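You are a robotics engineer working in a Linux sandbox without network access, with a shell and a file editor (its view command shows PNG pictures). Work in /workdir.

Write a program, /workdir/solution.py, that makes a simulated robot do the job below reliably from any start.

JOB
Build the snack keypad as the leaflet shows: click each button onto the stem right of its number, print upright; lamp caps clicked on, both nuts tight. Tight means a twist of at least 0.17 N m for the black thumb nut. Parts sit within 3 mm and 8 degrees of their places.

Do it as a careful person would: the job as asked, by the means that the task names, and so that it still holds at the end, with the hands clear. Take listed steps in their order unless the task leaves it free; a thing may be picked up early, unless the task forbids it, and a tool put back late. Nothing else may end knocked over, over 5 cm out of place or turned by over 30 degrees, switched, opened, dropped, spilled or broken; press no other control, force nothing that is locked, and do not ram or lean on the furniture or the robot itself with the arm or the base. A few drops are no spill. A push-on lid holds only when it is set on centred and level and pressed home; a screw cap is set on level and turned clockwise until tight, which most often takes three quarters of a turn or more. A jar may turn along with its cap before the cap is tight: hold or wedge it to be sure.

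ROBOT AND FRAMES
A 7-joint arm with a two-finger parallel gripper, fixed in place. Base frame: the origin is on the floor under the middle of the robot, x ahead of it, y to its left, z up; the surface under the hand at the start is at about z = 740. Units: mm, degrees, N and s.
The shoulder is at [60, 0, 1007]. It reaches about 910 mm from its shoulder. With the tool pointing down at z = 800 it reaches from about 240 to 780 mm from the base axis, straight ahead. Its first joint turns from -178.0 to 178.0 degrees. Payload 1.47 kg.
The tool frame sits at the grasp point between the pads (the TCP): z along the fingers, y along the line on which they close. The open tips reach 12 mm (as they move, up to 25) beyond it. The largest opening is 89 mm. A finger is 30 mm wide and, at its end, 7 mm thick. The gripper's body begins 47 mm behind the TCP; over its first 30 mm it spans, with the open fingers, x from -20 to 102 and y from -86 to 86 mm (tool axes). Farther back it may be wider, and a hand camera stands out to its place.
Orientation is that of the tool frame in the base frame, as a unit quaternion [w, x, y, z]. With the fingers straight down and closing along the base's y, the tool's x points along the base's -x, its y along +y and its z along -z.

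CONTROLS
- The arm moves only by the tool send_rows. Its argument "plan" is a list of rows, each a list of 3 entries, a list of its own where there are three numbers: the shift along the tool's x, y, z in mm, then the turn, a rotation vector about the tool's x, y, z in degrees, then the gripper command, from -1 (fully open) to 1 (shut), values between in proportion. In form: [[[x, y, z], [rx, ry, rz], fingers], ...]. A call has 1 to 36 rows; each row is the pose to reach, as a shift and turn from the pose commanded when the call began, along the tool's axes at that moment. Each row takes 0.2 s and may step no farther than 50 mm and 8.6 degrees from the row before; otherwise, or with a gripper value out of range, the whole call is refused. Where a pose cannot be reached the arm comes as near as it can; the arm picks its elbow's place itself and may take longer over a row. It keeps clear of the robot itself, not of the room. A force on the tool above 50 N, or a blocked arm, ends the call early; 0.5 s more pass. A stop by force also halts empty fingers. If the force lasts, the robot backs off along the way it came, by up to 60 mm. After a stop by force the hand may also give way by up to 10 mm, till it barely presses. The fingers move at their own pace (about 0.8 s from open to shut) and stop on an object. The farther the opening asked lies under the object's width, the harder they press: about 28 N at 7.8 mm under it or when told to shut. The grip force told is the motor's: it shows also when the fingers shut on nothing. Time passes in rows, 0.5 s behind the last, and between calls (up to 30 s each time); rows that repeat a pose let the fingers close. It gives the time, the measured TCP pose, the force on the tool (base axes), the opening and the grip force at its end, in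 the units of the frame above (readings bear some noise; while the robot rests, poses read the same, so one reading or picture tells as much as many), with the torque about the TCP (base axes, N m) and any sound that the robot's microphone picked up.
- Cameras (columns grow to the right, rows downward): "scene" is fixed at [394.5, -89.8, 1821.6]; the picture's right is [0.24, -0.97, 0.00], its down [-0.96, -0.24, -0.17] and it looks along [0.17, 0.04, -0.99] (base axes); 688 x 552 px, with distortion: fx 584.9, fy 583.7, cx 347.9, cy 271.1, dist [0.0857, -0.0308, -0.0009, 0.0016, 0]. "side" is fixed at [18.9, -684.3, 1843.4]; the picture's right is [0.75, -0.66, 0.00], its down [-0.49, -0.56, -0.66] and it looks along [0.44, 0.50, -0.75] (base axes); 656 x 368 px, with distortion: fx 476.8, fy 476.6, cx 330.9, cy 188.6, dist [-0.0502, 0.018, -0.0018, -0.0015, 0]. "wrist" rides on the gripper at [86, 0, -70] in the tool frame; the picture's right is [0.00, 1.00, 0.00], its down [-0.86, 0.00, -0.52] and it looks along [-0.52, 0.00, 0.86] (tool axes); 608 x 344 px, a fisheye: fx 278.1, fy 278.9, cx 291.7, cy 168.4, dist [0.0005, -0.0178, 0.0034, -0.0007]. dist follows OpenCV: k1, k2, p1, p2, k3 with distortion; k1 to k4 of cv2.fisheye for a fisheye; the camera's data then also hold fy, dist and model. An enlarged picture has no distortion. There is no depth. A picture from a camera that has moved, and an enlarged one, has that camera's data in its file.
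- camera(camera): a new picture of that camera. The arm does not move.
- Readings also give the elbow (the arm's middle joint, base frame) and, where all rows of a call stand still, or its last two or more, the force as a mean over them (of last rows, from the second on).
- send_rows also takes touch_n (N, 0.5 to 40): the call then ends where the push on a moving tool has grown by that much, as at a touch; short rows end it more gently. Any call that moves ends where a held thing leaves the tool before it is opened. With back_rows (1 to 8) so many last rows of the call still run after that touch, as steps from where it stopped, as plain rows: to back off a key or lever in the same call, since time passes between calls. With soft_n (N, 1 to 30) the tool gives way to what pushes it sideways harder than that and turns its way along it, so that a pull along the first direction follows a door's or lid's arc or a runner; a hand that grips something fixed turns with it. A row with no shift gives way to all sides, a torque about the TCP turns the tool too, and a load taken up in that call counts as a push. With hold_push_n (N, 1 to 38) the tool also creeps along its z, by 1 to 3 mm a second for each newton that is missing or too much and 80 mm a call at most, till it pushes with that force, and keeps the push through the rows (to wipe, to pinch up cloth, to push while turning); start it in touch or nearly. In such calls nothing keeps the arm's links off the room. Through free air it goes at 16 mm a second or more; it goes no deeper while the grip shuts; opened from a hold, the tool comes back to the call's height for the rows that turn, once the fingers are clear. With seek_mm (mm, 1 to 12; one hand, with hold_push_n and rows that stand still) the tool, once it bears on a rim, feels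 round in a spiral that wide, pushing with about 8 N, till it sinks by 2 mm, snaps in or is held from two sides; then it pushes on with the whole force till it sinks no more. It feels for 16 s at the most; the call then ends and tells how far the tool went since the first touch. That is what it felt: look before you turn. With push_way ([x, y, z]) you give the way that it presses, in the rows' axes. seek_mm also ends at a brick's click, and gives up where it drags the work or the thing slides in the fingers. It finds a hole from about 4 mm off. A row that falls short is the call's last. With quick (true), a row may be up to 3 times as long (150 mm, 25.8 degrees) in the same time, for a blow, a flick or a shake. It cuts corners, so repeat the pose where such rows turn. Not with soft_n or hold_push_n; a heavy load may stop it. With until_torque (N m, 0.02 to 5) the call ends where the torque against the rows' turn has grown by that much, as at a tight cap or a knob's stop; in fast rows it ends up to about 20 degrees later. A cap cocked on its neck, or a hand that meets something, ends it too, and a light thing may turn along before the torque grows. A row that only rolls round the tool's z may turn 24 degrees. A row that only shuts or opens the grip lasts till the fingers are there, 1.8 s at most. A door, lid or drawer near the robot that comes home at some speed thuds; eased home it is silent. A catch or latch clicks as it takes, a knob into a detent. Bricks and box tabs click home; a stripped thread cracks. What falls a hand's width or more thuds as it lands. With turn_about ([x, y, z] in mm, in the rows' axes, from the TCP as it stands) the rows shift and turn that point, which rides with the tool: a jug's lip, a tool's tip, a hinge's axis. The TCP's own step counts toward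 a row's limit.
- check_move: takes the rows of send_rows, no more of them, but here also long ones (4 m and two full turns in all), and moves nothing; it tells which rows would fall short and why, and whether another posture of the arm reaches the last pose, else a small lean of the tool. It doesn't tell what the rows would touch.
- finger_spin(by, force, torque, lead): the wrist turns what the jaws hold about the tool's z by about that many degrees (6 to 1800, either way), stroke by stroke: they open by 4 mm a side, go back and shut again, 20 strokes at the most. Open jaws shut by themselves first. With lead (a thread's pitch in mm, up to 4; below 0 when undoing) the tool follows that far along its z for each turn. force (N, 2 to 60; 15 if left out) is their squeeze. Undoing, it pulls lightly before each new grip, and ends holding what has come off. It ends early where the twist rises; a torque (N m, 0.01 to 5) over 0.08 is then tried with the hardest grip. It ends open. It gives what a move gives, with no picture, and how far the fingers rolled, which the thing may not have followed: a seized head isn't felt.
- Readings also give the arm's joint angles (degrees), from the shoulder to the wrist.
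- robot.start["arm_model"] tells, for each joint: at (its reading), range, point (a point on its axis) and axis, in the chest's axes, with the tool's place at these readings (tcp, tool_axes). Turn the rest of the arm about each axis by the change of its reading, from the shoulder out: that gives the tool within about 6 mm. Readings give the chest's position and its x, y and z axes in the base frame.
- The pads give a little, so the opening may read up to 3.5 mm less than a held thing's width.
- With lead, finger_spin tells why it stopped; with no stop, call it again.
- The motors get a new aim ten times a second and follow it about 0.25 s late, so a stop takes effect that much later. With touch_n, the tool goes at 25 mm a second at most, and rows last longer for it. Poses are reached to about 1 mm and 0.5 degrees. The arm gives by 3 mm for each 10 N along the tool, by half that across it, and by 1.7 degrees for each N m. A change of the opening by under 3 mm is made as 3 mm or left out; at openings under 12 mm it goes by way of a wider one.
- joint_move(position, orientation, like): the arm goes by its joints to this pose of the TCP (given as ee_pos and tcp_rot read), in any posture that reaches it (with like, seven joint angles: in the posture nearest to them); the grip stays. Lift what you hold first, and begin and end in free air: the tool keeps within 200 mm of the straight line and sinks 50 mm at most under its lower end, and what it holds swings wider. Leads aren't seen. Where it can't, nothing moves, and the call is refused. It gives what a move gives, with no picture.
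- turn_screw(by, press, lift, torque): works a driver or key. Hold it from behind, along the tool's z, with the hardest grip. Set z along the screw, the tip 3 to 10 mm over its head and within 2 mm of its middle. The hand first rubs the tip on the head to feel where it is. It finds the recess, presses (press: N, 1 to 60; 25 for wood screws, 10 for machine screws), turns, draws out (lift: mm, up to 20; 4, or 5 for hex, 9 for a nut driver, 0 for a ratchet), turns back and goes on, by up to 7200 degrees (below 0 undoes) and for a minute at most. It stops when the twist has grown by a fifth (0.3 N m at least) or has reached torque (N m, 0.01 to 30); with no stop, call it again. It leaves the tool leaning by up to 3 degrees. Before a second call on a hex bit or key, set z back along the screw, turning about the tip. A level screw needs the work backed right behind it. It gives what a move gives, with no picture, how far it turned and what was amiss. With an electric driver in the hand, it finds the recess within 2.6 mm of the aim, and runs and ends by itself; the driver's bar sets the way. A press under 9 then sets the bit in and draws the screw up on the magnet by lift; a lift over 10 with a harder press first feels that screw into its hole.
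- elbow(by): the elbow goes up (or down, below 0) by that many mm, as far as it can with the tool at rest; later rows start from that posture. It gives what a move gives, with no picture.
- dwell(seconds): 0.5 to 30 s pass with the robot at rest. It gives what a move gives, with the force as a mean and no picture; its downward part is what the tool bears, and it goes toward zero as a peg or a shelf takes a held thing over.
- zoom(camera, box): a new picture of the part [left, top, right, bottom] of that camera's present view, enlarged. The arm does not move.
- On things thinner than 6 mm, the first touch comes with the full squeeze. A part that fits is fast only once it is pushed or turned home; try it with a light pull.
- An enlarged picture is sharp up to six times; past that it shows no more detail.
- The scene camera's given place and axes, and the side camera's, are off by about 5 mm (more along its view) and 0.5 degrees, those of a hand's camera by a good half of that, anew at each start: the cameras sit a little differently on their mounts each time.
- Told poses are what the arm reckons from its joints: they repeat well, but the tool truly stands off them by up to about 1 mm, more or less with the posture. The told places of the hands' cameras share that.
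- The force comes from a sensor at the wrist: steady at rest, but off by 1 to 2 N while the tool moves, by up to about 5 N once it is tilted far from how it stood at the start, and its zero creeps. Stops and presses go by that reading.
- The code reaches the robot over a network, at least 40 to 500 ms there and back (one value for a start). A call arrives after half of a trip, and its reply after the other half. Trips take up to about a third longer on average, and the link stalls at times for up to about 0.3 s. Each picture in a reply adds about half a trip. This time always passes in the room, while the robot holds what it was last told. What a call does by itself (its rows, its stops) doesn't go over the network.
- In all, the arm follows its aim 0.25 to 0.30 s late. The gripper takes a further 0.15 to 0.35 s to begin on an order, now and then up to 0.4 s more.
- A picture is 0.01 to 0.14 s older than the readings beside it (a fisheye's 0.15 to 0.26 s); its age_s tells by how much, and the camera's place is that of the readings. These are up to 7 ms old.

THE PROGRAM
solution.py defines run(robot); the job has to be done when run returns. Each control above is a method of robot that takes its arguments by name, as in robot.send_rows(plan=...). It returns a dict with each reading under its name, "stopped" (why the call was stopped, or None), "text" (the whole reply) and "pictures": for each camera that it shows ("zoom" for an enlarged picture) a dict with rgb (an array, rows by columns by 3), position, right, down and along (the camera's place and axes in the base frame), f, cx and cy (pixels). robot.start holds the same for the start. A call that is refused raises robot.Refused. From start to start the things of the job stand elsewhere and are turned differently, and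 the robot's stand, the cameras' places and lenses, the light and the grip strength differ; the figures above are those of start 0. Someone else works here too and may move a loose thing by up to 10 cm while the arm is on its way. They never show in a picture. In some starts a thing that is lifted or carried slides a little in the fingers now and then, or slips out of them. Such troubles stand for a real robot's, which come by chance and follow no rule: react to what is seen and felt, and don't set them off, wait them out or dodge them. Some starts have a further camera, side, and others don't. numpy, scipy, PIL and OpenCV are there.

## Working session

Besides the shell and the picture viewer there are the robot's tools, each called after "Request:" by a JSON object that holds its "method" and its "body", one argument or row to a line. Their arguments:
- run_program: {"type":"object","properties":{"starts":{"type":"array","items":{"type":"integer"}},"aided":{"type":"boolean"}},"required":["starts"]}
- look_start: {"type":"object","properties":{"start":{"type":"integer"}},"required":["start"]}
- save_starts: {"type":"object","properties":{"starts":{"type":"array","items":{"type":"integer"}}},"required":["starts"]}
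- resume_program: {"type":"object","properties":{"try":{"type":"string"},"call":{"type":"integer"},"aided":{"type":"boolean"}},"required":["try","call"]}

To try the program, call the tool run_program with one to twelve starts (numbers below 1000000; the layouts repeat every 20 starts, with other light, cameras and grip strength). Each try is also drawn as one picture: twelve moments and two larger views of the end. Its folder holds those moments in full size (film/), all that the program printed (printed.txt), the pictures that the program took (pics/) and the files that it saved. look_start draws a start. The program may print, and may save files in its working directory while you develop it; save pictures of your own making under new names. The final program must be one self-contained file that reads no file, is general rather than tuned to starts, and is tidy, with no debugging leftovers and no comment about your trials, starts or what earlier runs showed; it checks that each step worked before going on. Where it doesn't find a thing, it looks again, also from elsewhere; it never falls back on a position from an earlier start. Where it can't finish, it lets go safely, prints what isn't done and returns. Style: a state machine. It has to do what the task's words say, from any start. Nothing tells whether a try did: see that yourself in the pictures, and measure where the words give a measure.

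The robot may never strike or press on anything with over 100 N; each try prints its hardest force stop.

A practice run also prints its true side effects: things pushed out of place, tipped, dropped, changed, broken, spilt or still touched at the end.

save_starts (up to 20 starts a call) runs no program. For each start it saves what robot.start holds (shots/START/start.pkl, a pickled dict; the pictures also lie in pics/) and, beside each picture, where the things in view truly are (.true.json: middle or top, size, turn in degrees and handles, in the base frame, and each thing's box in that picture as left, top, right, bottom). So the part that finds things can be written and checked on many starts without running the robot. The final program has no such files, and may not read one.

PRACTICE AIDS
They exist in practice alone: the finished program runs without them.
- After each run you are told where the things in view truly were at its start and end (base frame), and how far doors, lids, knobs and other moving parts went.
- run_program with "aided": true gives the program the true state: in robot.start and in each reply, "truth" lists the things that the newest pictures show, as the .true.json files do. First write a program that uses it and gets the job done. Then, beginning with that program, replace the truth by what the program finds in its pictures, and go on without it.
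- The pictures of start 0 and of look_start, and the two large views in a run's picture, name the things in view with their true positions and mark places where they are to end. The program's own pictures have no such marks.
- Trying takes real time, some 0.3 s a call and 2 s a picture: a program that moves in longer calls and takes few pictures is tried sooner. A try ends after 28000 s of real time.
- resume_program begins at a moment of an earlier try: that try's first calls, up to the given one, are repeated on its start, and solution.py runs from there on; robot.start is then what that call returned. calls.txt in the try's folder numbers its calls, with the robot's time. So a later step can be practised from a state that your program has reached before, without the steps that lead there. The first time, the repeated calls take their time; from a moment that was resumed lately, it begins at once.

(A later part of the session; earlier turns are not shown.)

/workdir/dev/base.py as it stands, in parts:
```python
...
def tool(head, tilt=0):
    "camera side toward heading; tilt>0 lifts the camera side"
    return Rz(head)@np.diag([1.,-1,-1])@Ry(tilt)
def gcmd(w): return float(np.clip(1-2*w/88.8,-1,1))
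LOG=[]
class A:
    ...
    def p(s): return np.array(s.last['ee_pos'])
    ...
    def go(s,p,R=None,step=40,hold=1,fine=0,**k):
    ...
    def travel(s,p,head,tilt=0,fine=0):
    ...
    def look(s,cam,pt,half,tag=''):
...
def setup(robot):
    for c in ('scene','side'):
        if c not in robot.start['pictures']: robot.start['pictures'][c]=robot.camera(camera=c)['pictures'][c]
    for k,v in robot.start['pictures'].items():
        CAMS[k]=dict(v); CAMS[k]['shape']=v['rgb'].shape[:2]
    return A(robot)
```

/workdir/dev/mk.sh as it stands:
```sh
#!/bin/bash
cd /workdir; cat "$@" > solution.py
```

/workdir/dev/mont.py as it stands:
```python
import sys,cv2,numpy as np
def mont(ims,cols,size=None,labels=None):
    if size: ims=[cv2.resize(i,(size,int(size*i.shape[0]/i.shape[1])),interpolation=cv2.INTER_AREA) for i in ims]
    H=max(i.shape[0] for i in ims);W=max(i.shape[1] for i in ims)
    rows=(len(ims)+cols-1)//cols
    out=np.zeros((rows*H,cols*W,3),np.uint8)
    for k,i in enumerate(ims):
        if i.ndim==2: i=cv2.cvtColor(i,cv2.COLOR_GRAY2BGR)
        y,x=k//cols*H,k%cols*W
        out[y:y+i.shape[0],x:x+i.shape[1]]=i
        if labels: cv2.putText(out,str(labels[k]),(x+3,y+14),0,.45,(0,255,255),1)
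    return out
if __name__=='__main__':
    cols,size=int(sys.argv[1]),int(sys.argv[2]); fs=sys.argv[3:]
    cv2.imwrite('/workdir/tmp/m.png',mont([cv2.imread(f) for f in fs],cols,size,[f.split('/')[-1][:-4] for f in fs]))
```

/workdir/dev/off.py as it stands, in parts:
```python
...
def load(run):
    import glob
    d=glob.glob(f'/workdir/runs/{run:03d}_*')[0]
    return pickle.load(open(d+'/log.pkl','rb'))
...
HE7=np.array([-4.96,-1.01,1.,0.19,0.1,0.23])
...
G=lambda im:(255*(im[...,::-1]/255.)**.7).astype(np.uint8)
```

Request:
{"method": "resume_program", "body": {
  "try": "010_start7",
  "call": 35
}}

```text
start 7: the program ran to its end; ended at 443 s after 56 calls; force stops 1, the hardest at 50 N; side effects: none; picture: runs/011_start7/film.png
truly, at the start (base frame, mm): face plate middle [655.0, 215.0, 772.0], turned -90.0 degrees; number button middle [648.0, -302.0, 757.0], turned 131.0 degrees; number button middle [632.0, -473.0, 757.0], turned 48.0 degrees; number button middle [454.0, -292.0, 751.0], turned 72.0 degrees; number button middle [358.0, -363.0, 749.0], turned -119.0 degrees; number button middle [519.0, -351.0, 757.0], turned -99.0 degrees; number button middle [577.0, -245.0, 757.0], turned -75.0 degrees; number button middle [576.0, -346.0, 757.0], turned -99.0 degrees; number button middle [611.0, -423.0, 757.0], turned -64.0 degrees; number button middle [449.0, -206.0, 751.0], turned -91.0 degrees; number button middle [630.0, -351.0, 757.0], turned -93.0 degrees; number button middle [578.0, -299.0, 757.0], turned -75.0 degrees; number button middle [684.0, -216.0, 757.0], turned -18.0 degrees; cancel button middle [490.0, 106.0, 757.0], turned -68.0 degrees; red lamp cap middle [488.0, 49.0, 755.0], turned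 9.0 degrees; green lamp cap middle [441.0, 209.0, 747.0], turned 166.0 degrees
truly, at the end (base frame, mm): face plate middle [610.0, -71.0, 789.0], turned -90.0 degrees; number button middle [648.0, -302.0, 757.0], turned 131.0 degrees; number button middle [632.0, -473.0, 757.0], turned 48.0 degrees; number button middle [454.0, -292.0, 751.0], turned 72.0 degrees; number button middle [358.0, -363.0, 749.0], turned -119.0 degrees; number button middle [519.0, -351.0, 757.0], turned -99.0 degrees; number button middle [577.0, -245.0, 757.0], turned -75.0 degrees; number button middle [576.0, -346.0, 757.0], turned -99.0 degrees; number button middle [611.0, -423.0, 757.0], turned -64.0 degrees; number button middle [449.0, -206.0, 751.0], turned -91.0 degrees; number button middle [630.0, -351.0, 757.0], turned -93.0 degrees; number button middle [578.0, -299.0, 757.0], turned -75.0 degrees; number button middle [684.0, -216.0, 757.0], turned -18.0 degrees; cancel button middle [490.0, 106.0, 757.0], turned -68.0 degrees; red lamp cap middle [487.0, 51.0, 756.0], turned 99.0 degrees; green lamp cap middle [441.0, 209.0, 747.0], turned 166.0 degrees
grip [482.2, 288.5, 777.2] F [0.3, -0.5, 0.3] w 23.5  
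above [601.9, 31.7, 829.8] F [0.1, -0.5, 0.0] w 23.5  
touch [602.6, 31.7, 822.9] F [0.6, 0.3, 0.7] w 23.5 stopped in row 6: the force on the tool changed by as much as was aske 
softhold [603.0, 32.0, 818.6] F [-0.2, -0.4, 3.4] w 23.5  
spin [600.6, 31.9, 815.8] F [0.0, -0.6, 0.0] w 35.5  {'fingers rolled': 720.0, 'strokes': 5}
113.7 [36.1, 30.1, -36.3, 109.3, 23.7, 48.7, 168.0] [0.09, 0.01, 0.0]
spin [601.7, 32.0, 812.7] F [-0.1, -0.7, 0.1] w 35.5  {'fingers rolled': 720.0, 'strokes': 5}
163.1 [36.4, 30.7, -36.6, 109.4, 24.7, 48.1, 168.0] [0.11, -0.01, 0.0]
spin [601.1, 32.0, 810.2] F [0.0, -0.3, -0.1] w 35.5  {'fingers rolled': 720.0, 'strokes': 5}
212.9 [36.7, 30.6, -36.8, 110.2, 25.0, 47.0, 167.9] [0.06, -0.01, 0.0]
spin [601.0, 32.0, 810.7] F [0.3, -0.2, 0.3] w 35.5 the twist at the wrist rose to the torque asked for {'fingers rolled': 9.0, 'strokes': 2}
233.8 [8.8, 25.1, -5.9, 111.2, 3.7, 43.5, 13.1] [0.03, 0.04, 0.01]
grip [735.0, -285.2, 778.6] F [0.1, -0.3, 0.3] w 23.5  
set [513.7, -146.9, 804.8] F [-0.3, -0.4, 0.9] w 23.5 stopped in row 2: the force on the tool changed by as much as was aske {'stops so far': '1, the hardest at 50 N'}
grip [520.0, -149.4, 777.3] F [0.0, -0.1, 0.6] w 24.0  {'stops so far': '1, the hardest at 50 N'}
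above [601.2, -169.1, 829.6] F [0.3, -0.4, 0.0] w 24.0  {'stops so far': '1, the hardest at 50 N'}
touch [602.5, -169.4, 823.7] F [1.1, -0.5, 0.6] w 24.0 stopped in row 6: the force on the tool changed by as much as was aske {'stops so far': '1, the hardest at 50 N'}
softhold [603.3, -169.7, 820.4] F [3.2, -1.6, 0.7] w 24.0  {'stops so far': '1, the hardest at 50 N'}
spin [601.9, -170.2, 816.4] F [0.0, -0.4, 0.3] w 36.0  {'stops so far': '1, the hardest at 50 N', 'fingers rolled': 1110.0, 'strokes': 7}
334.1 [18.7, 37.0, -42.4, 102.5, 31.1, 52.6, 173.2] [0.07, 0.0, 0.0]
spin [601.6, -169.8, 813.5] F [0.0, -0.8, 0.2] w 36.0  {'stops so far': '1, the hardest at 50 N', 'fingers rolled': 890.0, 'strokes': 6}
396.4 [17.3, 36.4, -40.2, 102.7, 28.7, 51.6, 164.9] [0.13, 0.01, 0.0]
spin [602.0, -170.2, 812.5] F [-0.1, -0.4, -0.1] w 36.7 the twist at the wrist rose to the torque asked for {'stops so far': '1, the hardest at 50 N', 'fingers rolled': 362.0, 'strokes': 5}
442.1 [-8.6, 29.8, -9.8, 103.6, 5.9, 47.3, 15.1] [0.07, 0.0, 0.0]
```

```bash
cd /workdir; python3 -c "
import sys; sys.path.insert(0,'dev')
from off import *
L=load(11)
I=range(len(L))
cv2.imwrite('tmp/m.png',mont([G(L[i]['pic']['rgb'])[:400] for i in I],4,380,[L[i]['tag'] for i in I]))
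print(L[5]['last']['text'])
"; sed -n '58,70p' runs/011*/calls.txt
```

```text
time: 233.8
ee_pos: [601.0, 32.0, 810.7]
tcp_rot: [-0.001, 0.994, -0.107, 0.003]
contact_force: [0.3, -0.2, 0.3]
mean force: [0.32, -0.18, 0.34]
wrist_torque: [0.03, 0.04, 0.01]
grip_width: 35.5
grip_force: 0.0
joint angles: [8.8, 25.1, -5.9, 111.2, 3.7, 43.5, 13.1]
elbow: [230.0, 21.0, 1250.1]
chest position: [0.0, 0.1, 1006.9]
chest axes: [[1.0, 0.0, 0.0], [0.0, 1.0, 0.0], [0.0, 0.0, 1.0]]
fingers rolled: 9.0
strokes: 2
stopped: the twist at the wrist rose to the torque asked for
58 233.8 s finger_spin
59 233.9 s zoom
60 235.2 s send_rows
61 238.6 s send_rows
62 240.6 s send_rows
63 242.3 s send_rows
64 243.3 s send_rows
65 244.9 s send_rows
66 246.4 s send_rows
67 248.4 s send_rows
68 249.8 s send_rows
69 250.8 s send_rows
70 252.2 s send_rows
```

View /workdir/tmp/m.png

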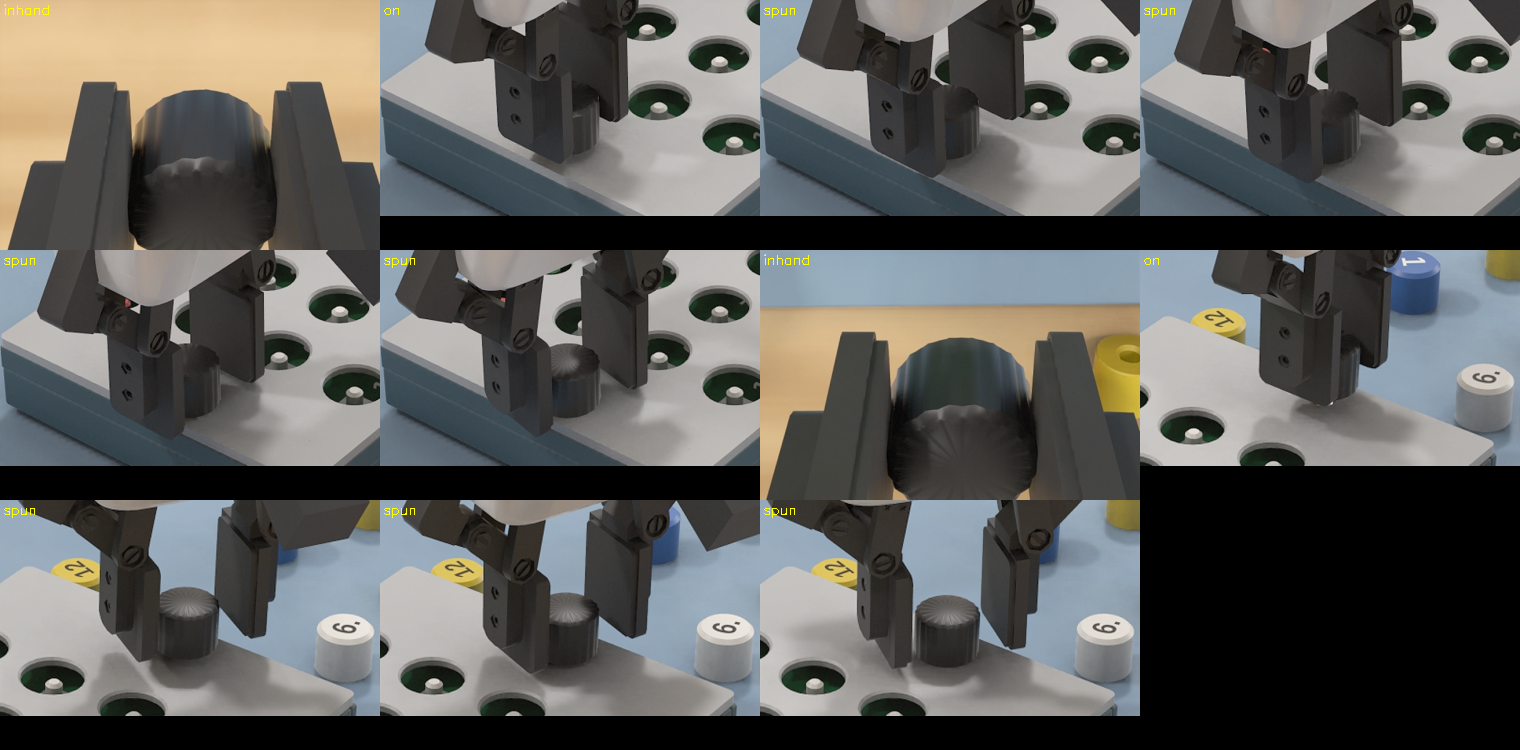

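```bash
cd /workdir
cat > dev/e9.py <<'EOF'
NUTS={}
def run(robot):
    a=setup(robot)
    T={}
    for t in robot.start['truth'] if isinstance(robot.start['truth'],list) else robot.start['truth']['things']: T[tuple(t['centre'])]=t
    T=list(T.values())
    az=lambda P: np.degrees(np.arctan2(P[1],P[0]-60))
    sg=1 if a.p[1]>0 else -1
    a.travel([214,sg*423,1050],sg*70)
    z=robot.camera(camera='scene'); LOG.append(dict(tag='full',cam='scene',pic=z['pictures']['scene'],truth=z['truth']))
    for x in (440,730):
        for y in (-400,-50,300):
            a.look('scene',[x,y,750],190,'tile')
    # nuts and board from the full picture
    pic=z['pictures']['scene']; K=np.array([[pic['f'],0,pic['cx']],[0,pic['fy'],pic['cy']],[0,0,1]])
    def hit(uv,zz):
        n=cv2.undistortPoints(np.array([[uv]],float),K,np.array(pic['dist']))[0,0]; d=pic['along']+n[0]*pic['right']+n[1]*pic['down']
        return pic['position']+d*(zz-pic['position'][2])/d[2]
    hsv=cv2.cvtColor(pic['rgb'],cv2.COLOR_RGB2HSV)
    m=((hsv[...,0]>50)&(hsv[...,0]<80)&(hsv[...,1]>90)&(hsv[...,2]>30)).astype(np.uint8)
    n,lab,st,ce=cv2.connectedComponentsWithStats(m); B=hit(ce[1+np.argmax(st[1:,4])],772)
    pl=[t for t in T if 'plate' in t['name']][0]['centre']
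    g=cv2.GaussianBlur(pic['rgb'].max(2),(0,0),2).astype(float); ring=cv2.morphologyEx(g,cv2.MORPH_CLOSE,np.ones((21,21)))
    n,lab,st,ce=cv2.connectedComponentsWithStats((g<.55*ring).astype(np.uint8))
    for k in range(1,n):
        P=hit(ce[k],757)
        if 40<st[k,4]<200 and max(st[k,2:4])<19 and 330<P[0]<B[0]+190 and -330<P[1]<560 and not (abs(P[0]-B[0])<85 and abs(P[1]-B[1])<125) and not (abs(P[0]-pl[0])<85 and abs(P[1]-pl[1])<125):
            T.append(dict(name='nut',centre=P,tilt=90,yaw=0))
    for h,t,d in ((0,10,[-40,0,130]),(100,0,[-40,0,130]),(-100,0,[-40,0,130]),(0,45,[-60,30,100])):
        a.travel(B+d,h,t); a.look('wrist',B,115,'board')
    rng=np.random.default_rng(int(a.p[0]*10))
    for t in sorted(T,key=lambda t:t['centre'][1]):
        P=np.array(t['centre'],float); h=az(P)
        if 'plate' in t['name']:
            a.travel(P+[-50,0,150],0,20); a.look('wrist',P,130,'plate'); continue
        R=tool(h,20); a.travel(P+[0,0,190]-R@[86,0,-70],h,20); a.look('wrist',P,70,'look '+t['name'])
        if t['tilt'] or rng.random()<.5 or 'cancel' in t['name']:
            far=np.hypot(P[0]-60,P[1])>690
            h2,t2=(h,25) if far else (h+rng.uniform(-120,120),0)
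            a.g=gcmd(36); a.travel(P+[0,0,48]-tool(h2,t2)@[0,0,25],h2,t2); a.look('wrist',P,28,'hover '+t['name'])
            a.go(a.p+[0,0,30])
EOF
dev/mk.sh dev/base.py dev/e9.py
```

```text
(no output)
```

Request:
{"method": "run_program", "body": {
  "starts": [1,25,31,52,19],
  "aided": true
}}

```text
start 1: the program ran to its end; ended at 102 s after 89 calls; force stops 0; side effects: none; picture: runs/012_start1/film.png
truly, at the start (base frame, mm): face plate middle [755.0, 315.0, 772.0], turned -90.0 degrees; number button middle [729.0, -194.0, 757.0], turned -115.0 degrees; number button middle [763.0, -294.0, 757.0], turned 83.0 degrees; number button middle [620.0, -195.0, 757.0], turned -93.0 degrees; number button middle [622.0, -304.0, 757.0], turned -105.0 degrees; number button middle [551.0, -241.0, 751.0], turned 85.0 degrees; number button middle [681.0, -113.0, 757.0], turned 156.0 degrees; number button middle [676.0, -246.0, 757.0], turned -99.0 degrees; number button middle [678.0, -300.0, 757.0], turned -108.0 degrees; number button middle [593.0, -71.0, 757.0], turned 69.0 degrees; number button middle [730.0, -251.0, 757.0], turned -93.0 degrees; number button middle [678.0, -199.0, 757.0], turned -75.0 degrees; number button middle [761.0, -113.0, 757.0], turned 175.0 degrees; cancel button middle [587.0, 293.0, 757.0], turned -125.0 degrees; red lamp cap middle [587.0, 205.0, 755.0], turned 32.0 degrees; green lamp cap middle [611.0, 105.0, 755.0], turned -145.0 degrees
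truly, at the end (base frame, mm): face plate middle [755.0, 315.0, 772.0], turned -90.0 degrees; number button middle [729.0, -194.0, 757.0], turned -115.0 degrees; number button middle [763.0, -294.0, 757.0], turned 83.0 degrees; number button middle [620.0, -195.0, 757.0], turned -93.0 degrees; number button middle [622.0, -304.0, 757.0], turned -105.0 degrees; number button middle [551.0, -241.0, 751.0], turned 85.0 degrees; number button middle [681.0, -113.0, 757.0], turned 156.0 degrees; number button middle [676.0, -246.0, 757.0], turned -99.0 degrees; number button middle [678.0, -300.0, 757.0], turned -108.0 degrees; number button middle [593.0, -71.0, 757.0], turned 69.0 degrees; number button middle [730.0, -251.0, 757.0], turned -93.0 degrees; number button middle [678.0, -199.0, 757.0], turned -75.0 degrees; number button middle [761.0, -113.0, 757.0], turned 175.0 degrees; cancel button middle [587.0, 293.0, 757.0], turned -125.0 degrees; red lamp cap middle [587.0, 205.0, 755.0], turned 32.0 degrees; green lamp cap middle [611.0, 105.0, 755.0], turned -145.0 degrees

start 25: the program ran to its end; ended at 99 s after 80 calls; force stops 0; side effects: none; picture: runs/012_start25/film.png
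truly, at the start (base frame, mm): face plate middle [655.0, 215.0, 772.0], turned -90.0 degrees; number button middle [629.0, -294.0, 757.0], turned -115.0 degrees; number button middle [628.0, -445.0, 757.0], turned -84.0 degrees; number button middle [464.0, -286.0, 753.0], turned 23.0 degrees; number button middle [359.0, -392.0, 749.0], turned 43.0 degrees; number button middle [452.0, -363.0, 751.0], turned -86.0 degrees; number button middle [577.0, -245.0, 757.0], turned -75.0 degrees; number button middle [576.0, -346.0, 757.0], turned -99.0 degrees; number button middle [578.0, -400.0, 757.0], turned -108.0 degrees; number button middle [377.0, -144.0, 749.0], turned 23.0 degrees; number button middle [625.0, -362.0, 757.0], turned 138.0 degrees; number button middle [578.0, -299.0, 757.0], turned -75.0 degrees; number button middle [660.0, -249.0, 757.0], turned 14.0 degrees; cancel button middle [528.0, 82.0, 757.0], turned 28.0 degrees; red lamp cap middle [412.0, 44.0, 747.0], turned 178.0 degrees; green lamp cap middle [404.0, 119.0, 747.0], turned -136.0 degrees
truly, at the end (base frame, mm): face plate middle [655.0, 215.0, 772.0], turned -90.0 degrees; number button middle [629.0, -294.0, 757.0], turned -115.0 degrees; number button middle [628.0, -445.0, 757.0], turned -84.0 degrees; number button middle [464.0, -286.0, 753.0], turned 23.0 degrees; number button middle [359.0, -392.0, 749.0], turned 43.0 degrees; number button middle [452.0, -363.0, 751.0], turned -86.0 degrees; number button middle [577.0, -245.0, 757.0], turned -75.0 degrees; number button middle [576.0, -346.0, 757.0], turned -99.0 degrees; number button middle [578.0, -400.0, 757.0], turned -108.0 degrees; number button middle [377.0, -144.0, 749.0], turned 23.0 degrees; number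 button middle [625.0, -362.0, 757.0], turned 138.0 degrees; number button middle [578.0, -299.0, 757.0], turned -75.0 degrees; number button middle [660.0, -249.0, 757.0], turned 14.0 degrees; cancel button middle [528.0, 82.0, 757.0], turned 28.0 degrees; red lamp cap middle [412.0, 44.0, 747.0], turned 178.0 degrees; green lamp cap middle [404.0, 119.0, 747.0], turned -136.0 degrees

start 31: the program ran to its end; ended at 103 s after 92 calls; force stops 0; side effects: none; picture: runs/012_start31/film.png
truly, at the start (base frame, mm): face plate middle [705.0, 265.0, 772.0], turned -90.0 degrees; number button middle [679.0, -244.0, 757.0], turned -115.0 degrees; number button middle [675.0, -424.0, 757.0], turned 156.0 degrees; number button middle [570.0, -245.0, 757.0], turned -93.0 degrees; number button middle [559.0, -435.0, 757.0], turned 65.0 degrees; number button middle [569.0, -301.0, 757.0], turned -99.0 degrees; number button middle [627.0, -195.0, 757.0], turned -75.0 degrees; number button middle [626.0, -296.0, 757.0], turned -99.0 degrees; number button middle [628.0, -350.0, 757.0], turned -108.0 degrees; number button middle [436.0, -135.0, 749.0], turned 108.0 degrees; number button middle [680.0, -301.0, 757.0], turned -93.0 degrees; number button middle [628.0, -249.0, 757.0], turned -75.0 degrees; number button middle [683.0, -192.0, 757.0], turned -103.0 degrees; cancel button middle [436.0, 147.0, 749.0], turned 62.0 degrees; red lamp cap middle [586.0, 127.0, 755.0], turned -104.0 degrees; green lamp cap middle [544.0, 108.0, 755.0], turned -152.0 degrees
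truly, at the end (base frame, mm): face plate middle [705.0, 265.0, 772.0], turned -90.0 degrees; number button middle [679.0, -244.0, 757.0], turned -115.0 degrees; number button middle [675.0, -424.0, 757.0], turned 156.0 degrees; number button middle [570.0, -245.0, 757.0], turned -93.0 degrees; number button middle [559.0, -435.0, 757.0], turned 65.0 degrees; number button middle [569.0, -301.0, 757.0], turned -99.0 degrees; number button middle [627.0, -195.0, 757.0], turned -75.0 degrees; number button middle [626.0, -296.0, 757.0], turned -99.0 degrees; number button middle [628.0, -350.0, 757.0], turned -108.0 degrees; number button middle [436.0, -135.0, 749.0], turned 108.0 degrees; number button middle [680.0, -301.0, 757.0], turned -93.0 degrees; number button middle [628.0, -249.0, 757.0], turned -75.0 degrees; number button middle [683.0, -192.0, 757.0], turned -103.0 degrees; cancel button middle [436.0, 147.0, 749.0], turned 62.0 degrees; red lamp cap middle [586.0, 127.0, 755.0], turned -104.0 degrees; green lamp cap middle [544.0, 108.0, 755.0], turned -152.0 degrees

start 52: the program ran to its end; ended at 110 s after 89 calls; force stops 0; side effects: none; picture: runs/012_start52/film.png
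truly, at the start (base frame, mm): face plate middle [655.0, 215.0, 772.0], turned -90.0 degrees; number button middle [629.0, -294.0, 757.0], turned -115.0 degrees; number button middle [633.0, -404.0, 757.0], turned -90.0 degrees; number button middle [324.0, -241.0, 749.0], turned -148.0 degrees; number button middle [522.0, -388.0, 757.0], turned -163.0 degrees; number button middle [410.0, -251.0, 749.0], turned -33.0 degrees; number button middle [577.0, -245.0, 757.0], turned -75.0 degrees; number button middle [576.0, -346.0, 757.0], turned -99.0 degrees; number button middle [586.0, -389.0, 757.0], turned 37.0 degrees; number button middle [420.0, -179.0, 749.0], turned -125.0 degrees; number button middle [630.0, -351.0, 757.0], turned -93.0 degrees; number button middle [578.0, -299.0, 757.0], turned -75.0 degrees; number button middle [653.0, -218.0, 757.0], turned -166.0 degrees; cancel button middle [510.0, 76.0, 757.0], turned 58.0 degrees; red lamp cap middle [403.0, -22.0, 747.0], turned -39.0 degrees; green lamp cap middle [434.0, 154.0, 747.0], turned 23.0 degrees
truly, at the end (base frame, mm): face plate middle [655.0, 215.0, 772.0], turned -90.0 degrees; number button middle [629.0, -294.0, 757.0], turned -115.0 degrees; number button middle [633.0, -404.0, 757.0], turned -90.0 degrees; number button middle [324.0, -241.0, 749.0], turned -148.0 degrees; number button middle [522.0, -388.0, 757.0], turned -163.0 degrees; number button middle [410.0, -251.0, 749.0], turned -33.0 degrees; number button middle [577.0, -245.0, 757.0], turned -75.0 degrees; number button middle [576.0, -346.0, 757.0], turned -99.0 degrees; number button middle [586.0, -389.0, 757.0], turned 37.0 degrees; number button middle [420.0, -179.0, 749.0], turned -125.0 degrees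; number button middle [630.0, -351.0, 757.0], turned -93.0 degrees; number button middle [578.0, -299.0, 757.0], turned -75.0 degrees; number button middle [653.0, -218.0, 757.0], turned -166.0 degrees; cancel button middle [510.0, 76.0, 757.0], turned 58.0 degrees; red lamp cap middle [403.0, -22.0, 747.0], turned -39.0 degrees; green lamp cap middle [434.0, 154.0, 747.0], turned 23.0 degrees

start 19: the program ran to its end; ended at 106 s after 89 calls; force stops 0; side effects: none; picture: runs/012_start19/film.png
truly, at the start (base frame, mm): face plate middle [705.0, 315.0, 772.0], turned -90.0 degrees; number button middle [679.0, -194.0, 757.0], turned -115.0 degrees; number button middle [731.0, -351.0, 757.0], turned -122.0 degrees; number button middle [570.0, -195.0, 757.0], turned -93.0 degrees; number button middle [529.0, -338.0, 757.0], turned -32.0 degrees; number button middle [569.0, -251.0, 757.0], turned -99.0 degrees; number button middle [627.0, -132.0, 757.0], turned 97.0 degrees; number button middle [660.0, -255.0, 757.0], turned -143.0 degrees; number button middle [628.0, -300.0, 757.0], turned -108.0 degrees; number button middle [404.0, -65.0, 749.0], turned 126.0 degrees; number button middle [740.0, -245.0, 757.0], turned -51.0 degrees; number button middle [628.0, -199.0, 757.0], turned -75.0 degrees; number button middle [683.0, -142.0, 757.0], turned -103.0 degrees; cancel button middle [553.0, 151.0, 757.0], turned 112.0 degrees; red lamp cap middle [418.0, 272.0, 747.0], turned -50.0 degrees; green lamp cap middle [560.0, 90.0, 755.0], turned 168.0 degrees
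truly, at the end (base frame, mm): face plate middle [705.0, 315.0, 772.0], turned -90.0 degrees; number button middle [679.0, -194.0, 757.0], turned -115.0 degrees; number button middle [731.0, -351.0, 757.0], turned -122.0 degrees; number button middle [570.0, -195.0, 757.0], turned -93.0 degrees; number button middle [529.0, -338.0, 757.0], turned -32.0 degrees; number button middle [569.0, -251.0, 757.0], turned -99.0 degrees; number button middle [627.0, -132.0, 757.0], turned 97.0 degrees; number button middle [660.0, -255.0, 757.0], turned -143.0 degrees; number button middle [628.0, -300.0, 757.0], turned -108.0 degrees; number button middle [404.0, -65.0, 749.0], turned 126.0 degrees; number button middle [740.0, -245.0, 757.0], turned -51.0 degrees; number button middle [628.0, -199.0, 757.0], turned -75.0 degrees; number button middle [683.0, -142.0, 757.0], turned -103.0 degrees; cancel button middle [553.0, 151.0, 757.0], turned 112.0 degrees; red lamp cap middle [418.0, 272.0, 747.0], turned -50.0 degrees; green lamp cap middle [560.0, 90.0, 755.0], turned 168.0 degrees
```

```bash
cd /workdir; ls; ls dev runs; cat dev/base.py; cat dev/off.py
```

```text
dev
pics
runs
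shots
solution.py
start0
tmp
dev:
ba1.py
ba2.py
base.py
e1.py
e2.py
e3.py
e4.py
e5.py
e6.py
e7.py
e8.py
e9.py
mk.sh
mont.py
off.py
ov1.py
pl1.py

runs:
002_start0
003_start0
004_start7
005_start7
006_start7
007_start7
008_start7
009_start7
010_start7
011_start7
012_start1
012_start19
012_start25
012_start31
012_start52
import numpy as np, cv2, pickle
from scipy.spatial.transform import Rotation as Rot
def R_of(q): return Rot.from_quat([q[1],q[2],q[3],q[0]]).as_matrix()
def q_of(R):
    q=Rot.from_matrix(R).as_quat(); return [float(q[3]),float(q[0]),float(q[1]),float(q[2])]
def Rz(a): return Rot.from_euler('z',a,degrees=True).as_matrix()
def Ry(a): return Rot.from_euler('y',a,degrees=True).as_matrix()
def Rx(a): return Rot.from_euler('x',a,degrees=True).as_matrix()
def tool(head, tilt=0):
    "camera side toward heading; tilt>0 lifts the camera side"
    return Rz(head)@np.diag([1.,-1,-1])@Ry(tilt)
def gcmd(w): return float(np.clip(1-2*w/88.8,-1,1))
LOG=[]
class A:
    def __init__(s,r):
        s.r=r; s.last=r.start; s.g=gcmd(r.start['grip_width']); s.wrist=r.start['pictures'].get('wrist')
    @property
    def p(s): return np.array(s.last['ee_pos'])
    @property
    def R(s): return R_of(s.last['tcp_rot'])
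    def show(s,tag=''):
        l=s.last
        skip=('stopped','text','time','ee_pos','tcp_rot','contact_force','wrist_torque','grip_width','grip_force','joint angles','elbow','chest position','chest axes','truth','pictures',"joints allow a turn about the tool's z of",'arm_model')
        print(tag,l['ee_pos'],'F',l['contact_force'],'w',l['grip_width'],(l['stopped'] or '')[:70],{k:v for k,v in l.items() if k not in skip and not k.startswith('stopped') and k!='mean force'} or '')
    def rows(s,plan,**k):
        s.last=s.r.send_rows(plan=plan,**k); return s.last
    def go(s,p,R=None,step=40,hold=1,fine=0,**k):
        R=s.R if R is None else R
        for it in range(1+fine):
            p0=s.p; R0=s.R
            d=R0.T@(np.array(p)-p0); rv=Rot.from_matrix(R0.T@R).as_rotvec(degrees=True)
            n=int(max(np.linalg.norm(d)/step,np.linalg.norm(rv)/8))+1
            plan=[[list(d*(i+1)/n),list(rv*(i+1)/n),s.g] for i in range(n)]
            s.rows(plan+[plan[-1]]*hold,**k)
        return s.last
    def travel(s,p,head,tilt=0,fine=0):
        "cylindrical interpolation, heading unwrapped by joint 7"
        def coords(p): return np.array([np.degrees(np.arctan2(p[1],p[0]-60)),np.hypot(p[0]-60,p[1]),p[2]])
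        p0,R0=s.p,s.R
        c0,c1=coords(p0),coords(p)
        h0,t0,r0=Rot.from_matrix(R0@np.diag([1.,-1,-1])).as_euler('ZYX',degrees=True); t0=-t0
        wrap=lambda a:(a+180)%360-180
        j7=s.last['joint angles'][6]
        rel0=wrap(c0[0]-h0)
        if abs(rel0)>120 and rel0*j7<0: rel0-=360*np.sign(rel0)
        rel1=wrap(c1[0]-head)
        n=int(max(np.linalg.norm(np.array(p)-p0)*1.2/45,(abs((c1[0]-rel1)-(c0[0]-rel0))+abs(tilt-t0))/8))+1
        poses=[]
        for i in range(1,n+1):
            t=i/n; c=c0+(c1-c0)*t; rel=rel0+(rel1-rel0)*t
            poses.append((np.array([60+c[1]*np.cos(np.radians(c[0])),c[1]*np.sin(np.radians(c[0])),c[2]]),tool(c[0]-rel,t0+(tilt-t0)*t)@Rx(r0*(1-t))))
        for k in range(0,n,20):
            pb,Rb=(p0,R0) if k==0 else poses[k-1]
            s.rows([[list(Rb.T@(q-pb)),list(Rot.from_matrix(Rb.T@Rq).as_rotvec(degrees=True)),s.g] for q,Rq in poses[k:k+20]])
        for i in range(fine): s.go(p,tool(head,tilt))
    def jm(s,p,R,**k):
        s.last=s.r.joint_move(position=[float(v) for v in p],orientation=q_of(R),**k)
    def grip(s,w):
        s.g=gcmd(w); s.rows([[[0,0,0],[0,0,0],s.g]]*2)
    def zoom(s,cam,box,tag=''):
        z=s.r.zoom(camera=cam,box=[float(b) for b in box]); pic=z['pictures']['zoom']
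        LOG.append(dict(tag=tag,cam=cam,box=box,pic=pic,p=s.p,R=s.R,last={k:v for k,v in s.last.items() if k!='pictures'},truth=z.get('truth')))
        pickle.dump(LOG,open('log.pkl','wb'))
        return pic
    def look(s,cam,pt,half,tag=''):
        "zoom on a base-frame point; half = half size in mm"
        if cam=='wrist':
            c=dict(WR); R=s.R
            c['position']=s.p+R@np.array([86,0,-70.]); c['right']=R[:,1]; c['down']=R@np.array([-.856,0,-.517]); c['along']=R@np.array([-.517,0,.856])
        else: c=CAMS[cam]
        v=np.array(pt)-c['position']; v=np.array([v@c['right'],v@c['down'],v@c['along']])
        if cam=='wrist':
            r=np.hypot(*v[:2]); th=np.arctan2(r,v[2]); uv=v[:2]/max(r,1e-9)*th*(1-.0178*th**4)
        else:
            uv=v[:2]/v[2]; r2=uv@uv; uv=uv*(1+c['dist'][0]*r2+c['dist'][1]*r2*r2)
        u,w=uv*c['f']+[c['cx'],c['cy']]; h=half/np.linalg.norm(v)*c['f']
        H,W=c['shape']
        return s.zoom(cam,[max(u-h,0),max(w-h,0),min(u+h,W),min(w+h,H)],tag)
WR=dict(f=278.1,cx=291.7,cy=168.4,shape=(344,608))
CAMS={}
def setup(robot):
    for c in ('scene','side'):
        if c not in robot.start['pictures']: robot.start['pictures'][c]=robot.camera(camera=c)['pictures'][c]
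    for k,v in robot.start['pictures'].items():
        CAMS[k]=dict(v); CAMS[k]['shape']=v['rgb'].shape[:2]
    return A(robot)
import numpy as np, cv2, pickle, sys
sys.path.insert(0,'/workdir/dev')
from mont import mont
np.set_printoptions(precision=2,suppress=True,linewidth=160)
def proj(pic,P):
    v=np.asarray(P,float)-pic['position']
    z=v@pic['along']
    return np.stack([v@pic['right']/z*pic['f']+pic['cx'],v@pic['down']/z*pic['f']+pic['cy']],-1)
def ray(pic,uv):
    uv=np.asarray(uv,float)
    return pic['along']+((uv[...,0]-pic['cx'])/pic['f'])[...,None]*pic['right']+((uv[...,1]-pic['cy'])/pic['f'])[...,None]*pic['down']
def hit(pic,uv,z):
    d=ray(pic,uv); return pic['position']+d*((z-pic['position'][2])/d[...,2])[...,None]
def ortho(pic,o,ex,ey,xr,yr,s,grid=10):
    xs=np.arange(xr[0],xr[1],1/s); ys=np.arange(yr[0],yr[1],1/s)
    P=o+xs[None,:,None]*ex+ys[:,None,None]*ey
    uv=proj(pic,P).astype(np.float32)
    im=cv2.remap(pic['rgb'],uv[...,0],uv[...,1],cv2.INTER_LINEAR)[...,::-1].copy()
    if grid:
        ov=im.copy()
        for x in range(int(np.ceil(xr[0]/grid))*grid,int(xr[1]),grid):
            u=int(round((x-xr[0])*s)); cv2.line(ov,(u,0),(u,im.shape[0]),(255,255,0),1)
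            if (x//grid)%2==0: cv2.putText(im,str(x),(u+1,10),0,.35,(0,255,255)); cv2.putText(ov,str(x),(u+1,10),0,.35,(0,255,255))
        for y in range(int(np.ceil(yr[0]/grid))*grid,int(yr[1]),grid):
            v=int(round((y-yr[0])*s)); cv2.line(ov,(0,v),(im.shape[1],v),(255,255,0),1)
            if (y//grid)%2==0: cv2.putText(im,str(y),(1,v-1),0,.35,(0,255,255)); cv2.putText(ov,str(y),(1,v-1),0,.35,(0,255,255))
        im=cv2.addWeighted(im,.75,ov,.25,0)
    return im
def load(run):
    import glob
    d=glob.glob(f'/workdir/runs/{run:03d}_*')[0]
    return pickle.load(open(d+'/log.pkl','rb'))
def save(im): cv2.imwrite('/workdir/tmp/m.png',im)
from scipy.spatial.transform import Rotation as Rot
MOUNT=np.array([[0,1,0],[-.856,0,-.517],[-.517,0,.856]]); MOUNT/=np.linalg.norm(MOUNT,axis=1)[:,None]
HE7=np.array([-4.96,-1.01,1.,0.19,0.1,0.23])
def fixp(pic,he):
    pic=dict(pic); C=np.array([pic['right'],pic['down'],pic['along']]); R=C.T@MOUNT
    dR=R@Rot.from_rotvec(he[3:],degrees=True).as_matrix()@R.T
    pic['position']=pic['position']+R@he[:3]
    for k in ('right','down','along'): pic[k]=dR@pic[k]
    return pic
def tri(ps,uvs):
    A=np.zeros((3,3)); b=np.zeros(3)
    for p,uv in zip(ps,uvs):
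        d=ray(p,np.array(uv,float)); d/=np.linalg.norm(d); M=np.eye(3)-np.outer(d,d); A+=M; b+=M@p['position']
    return np.linalg.solve(A,b)
G=lambda im:(255*(im[...,::-1]/255.)**.7).astype(np.uint8)
```

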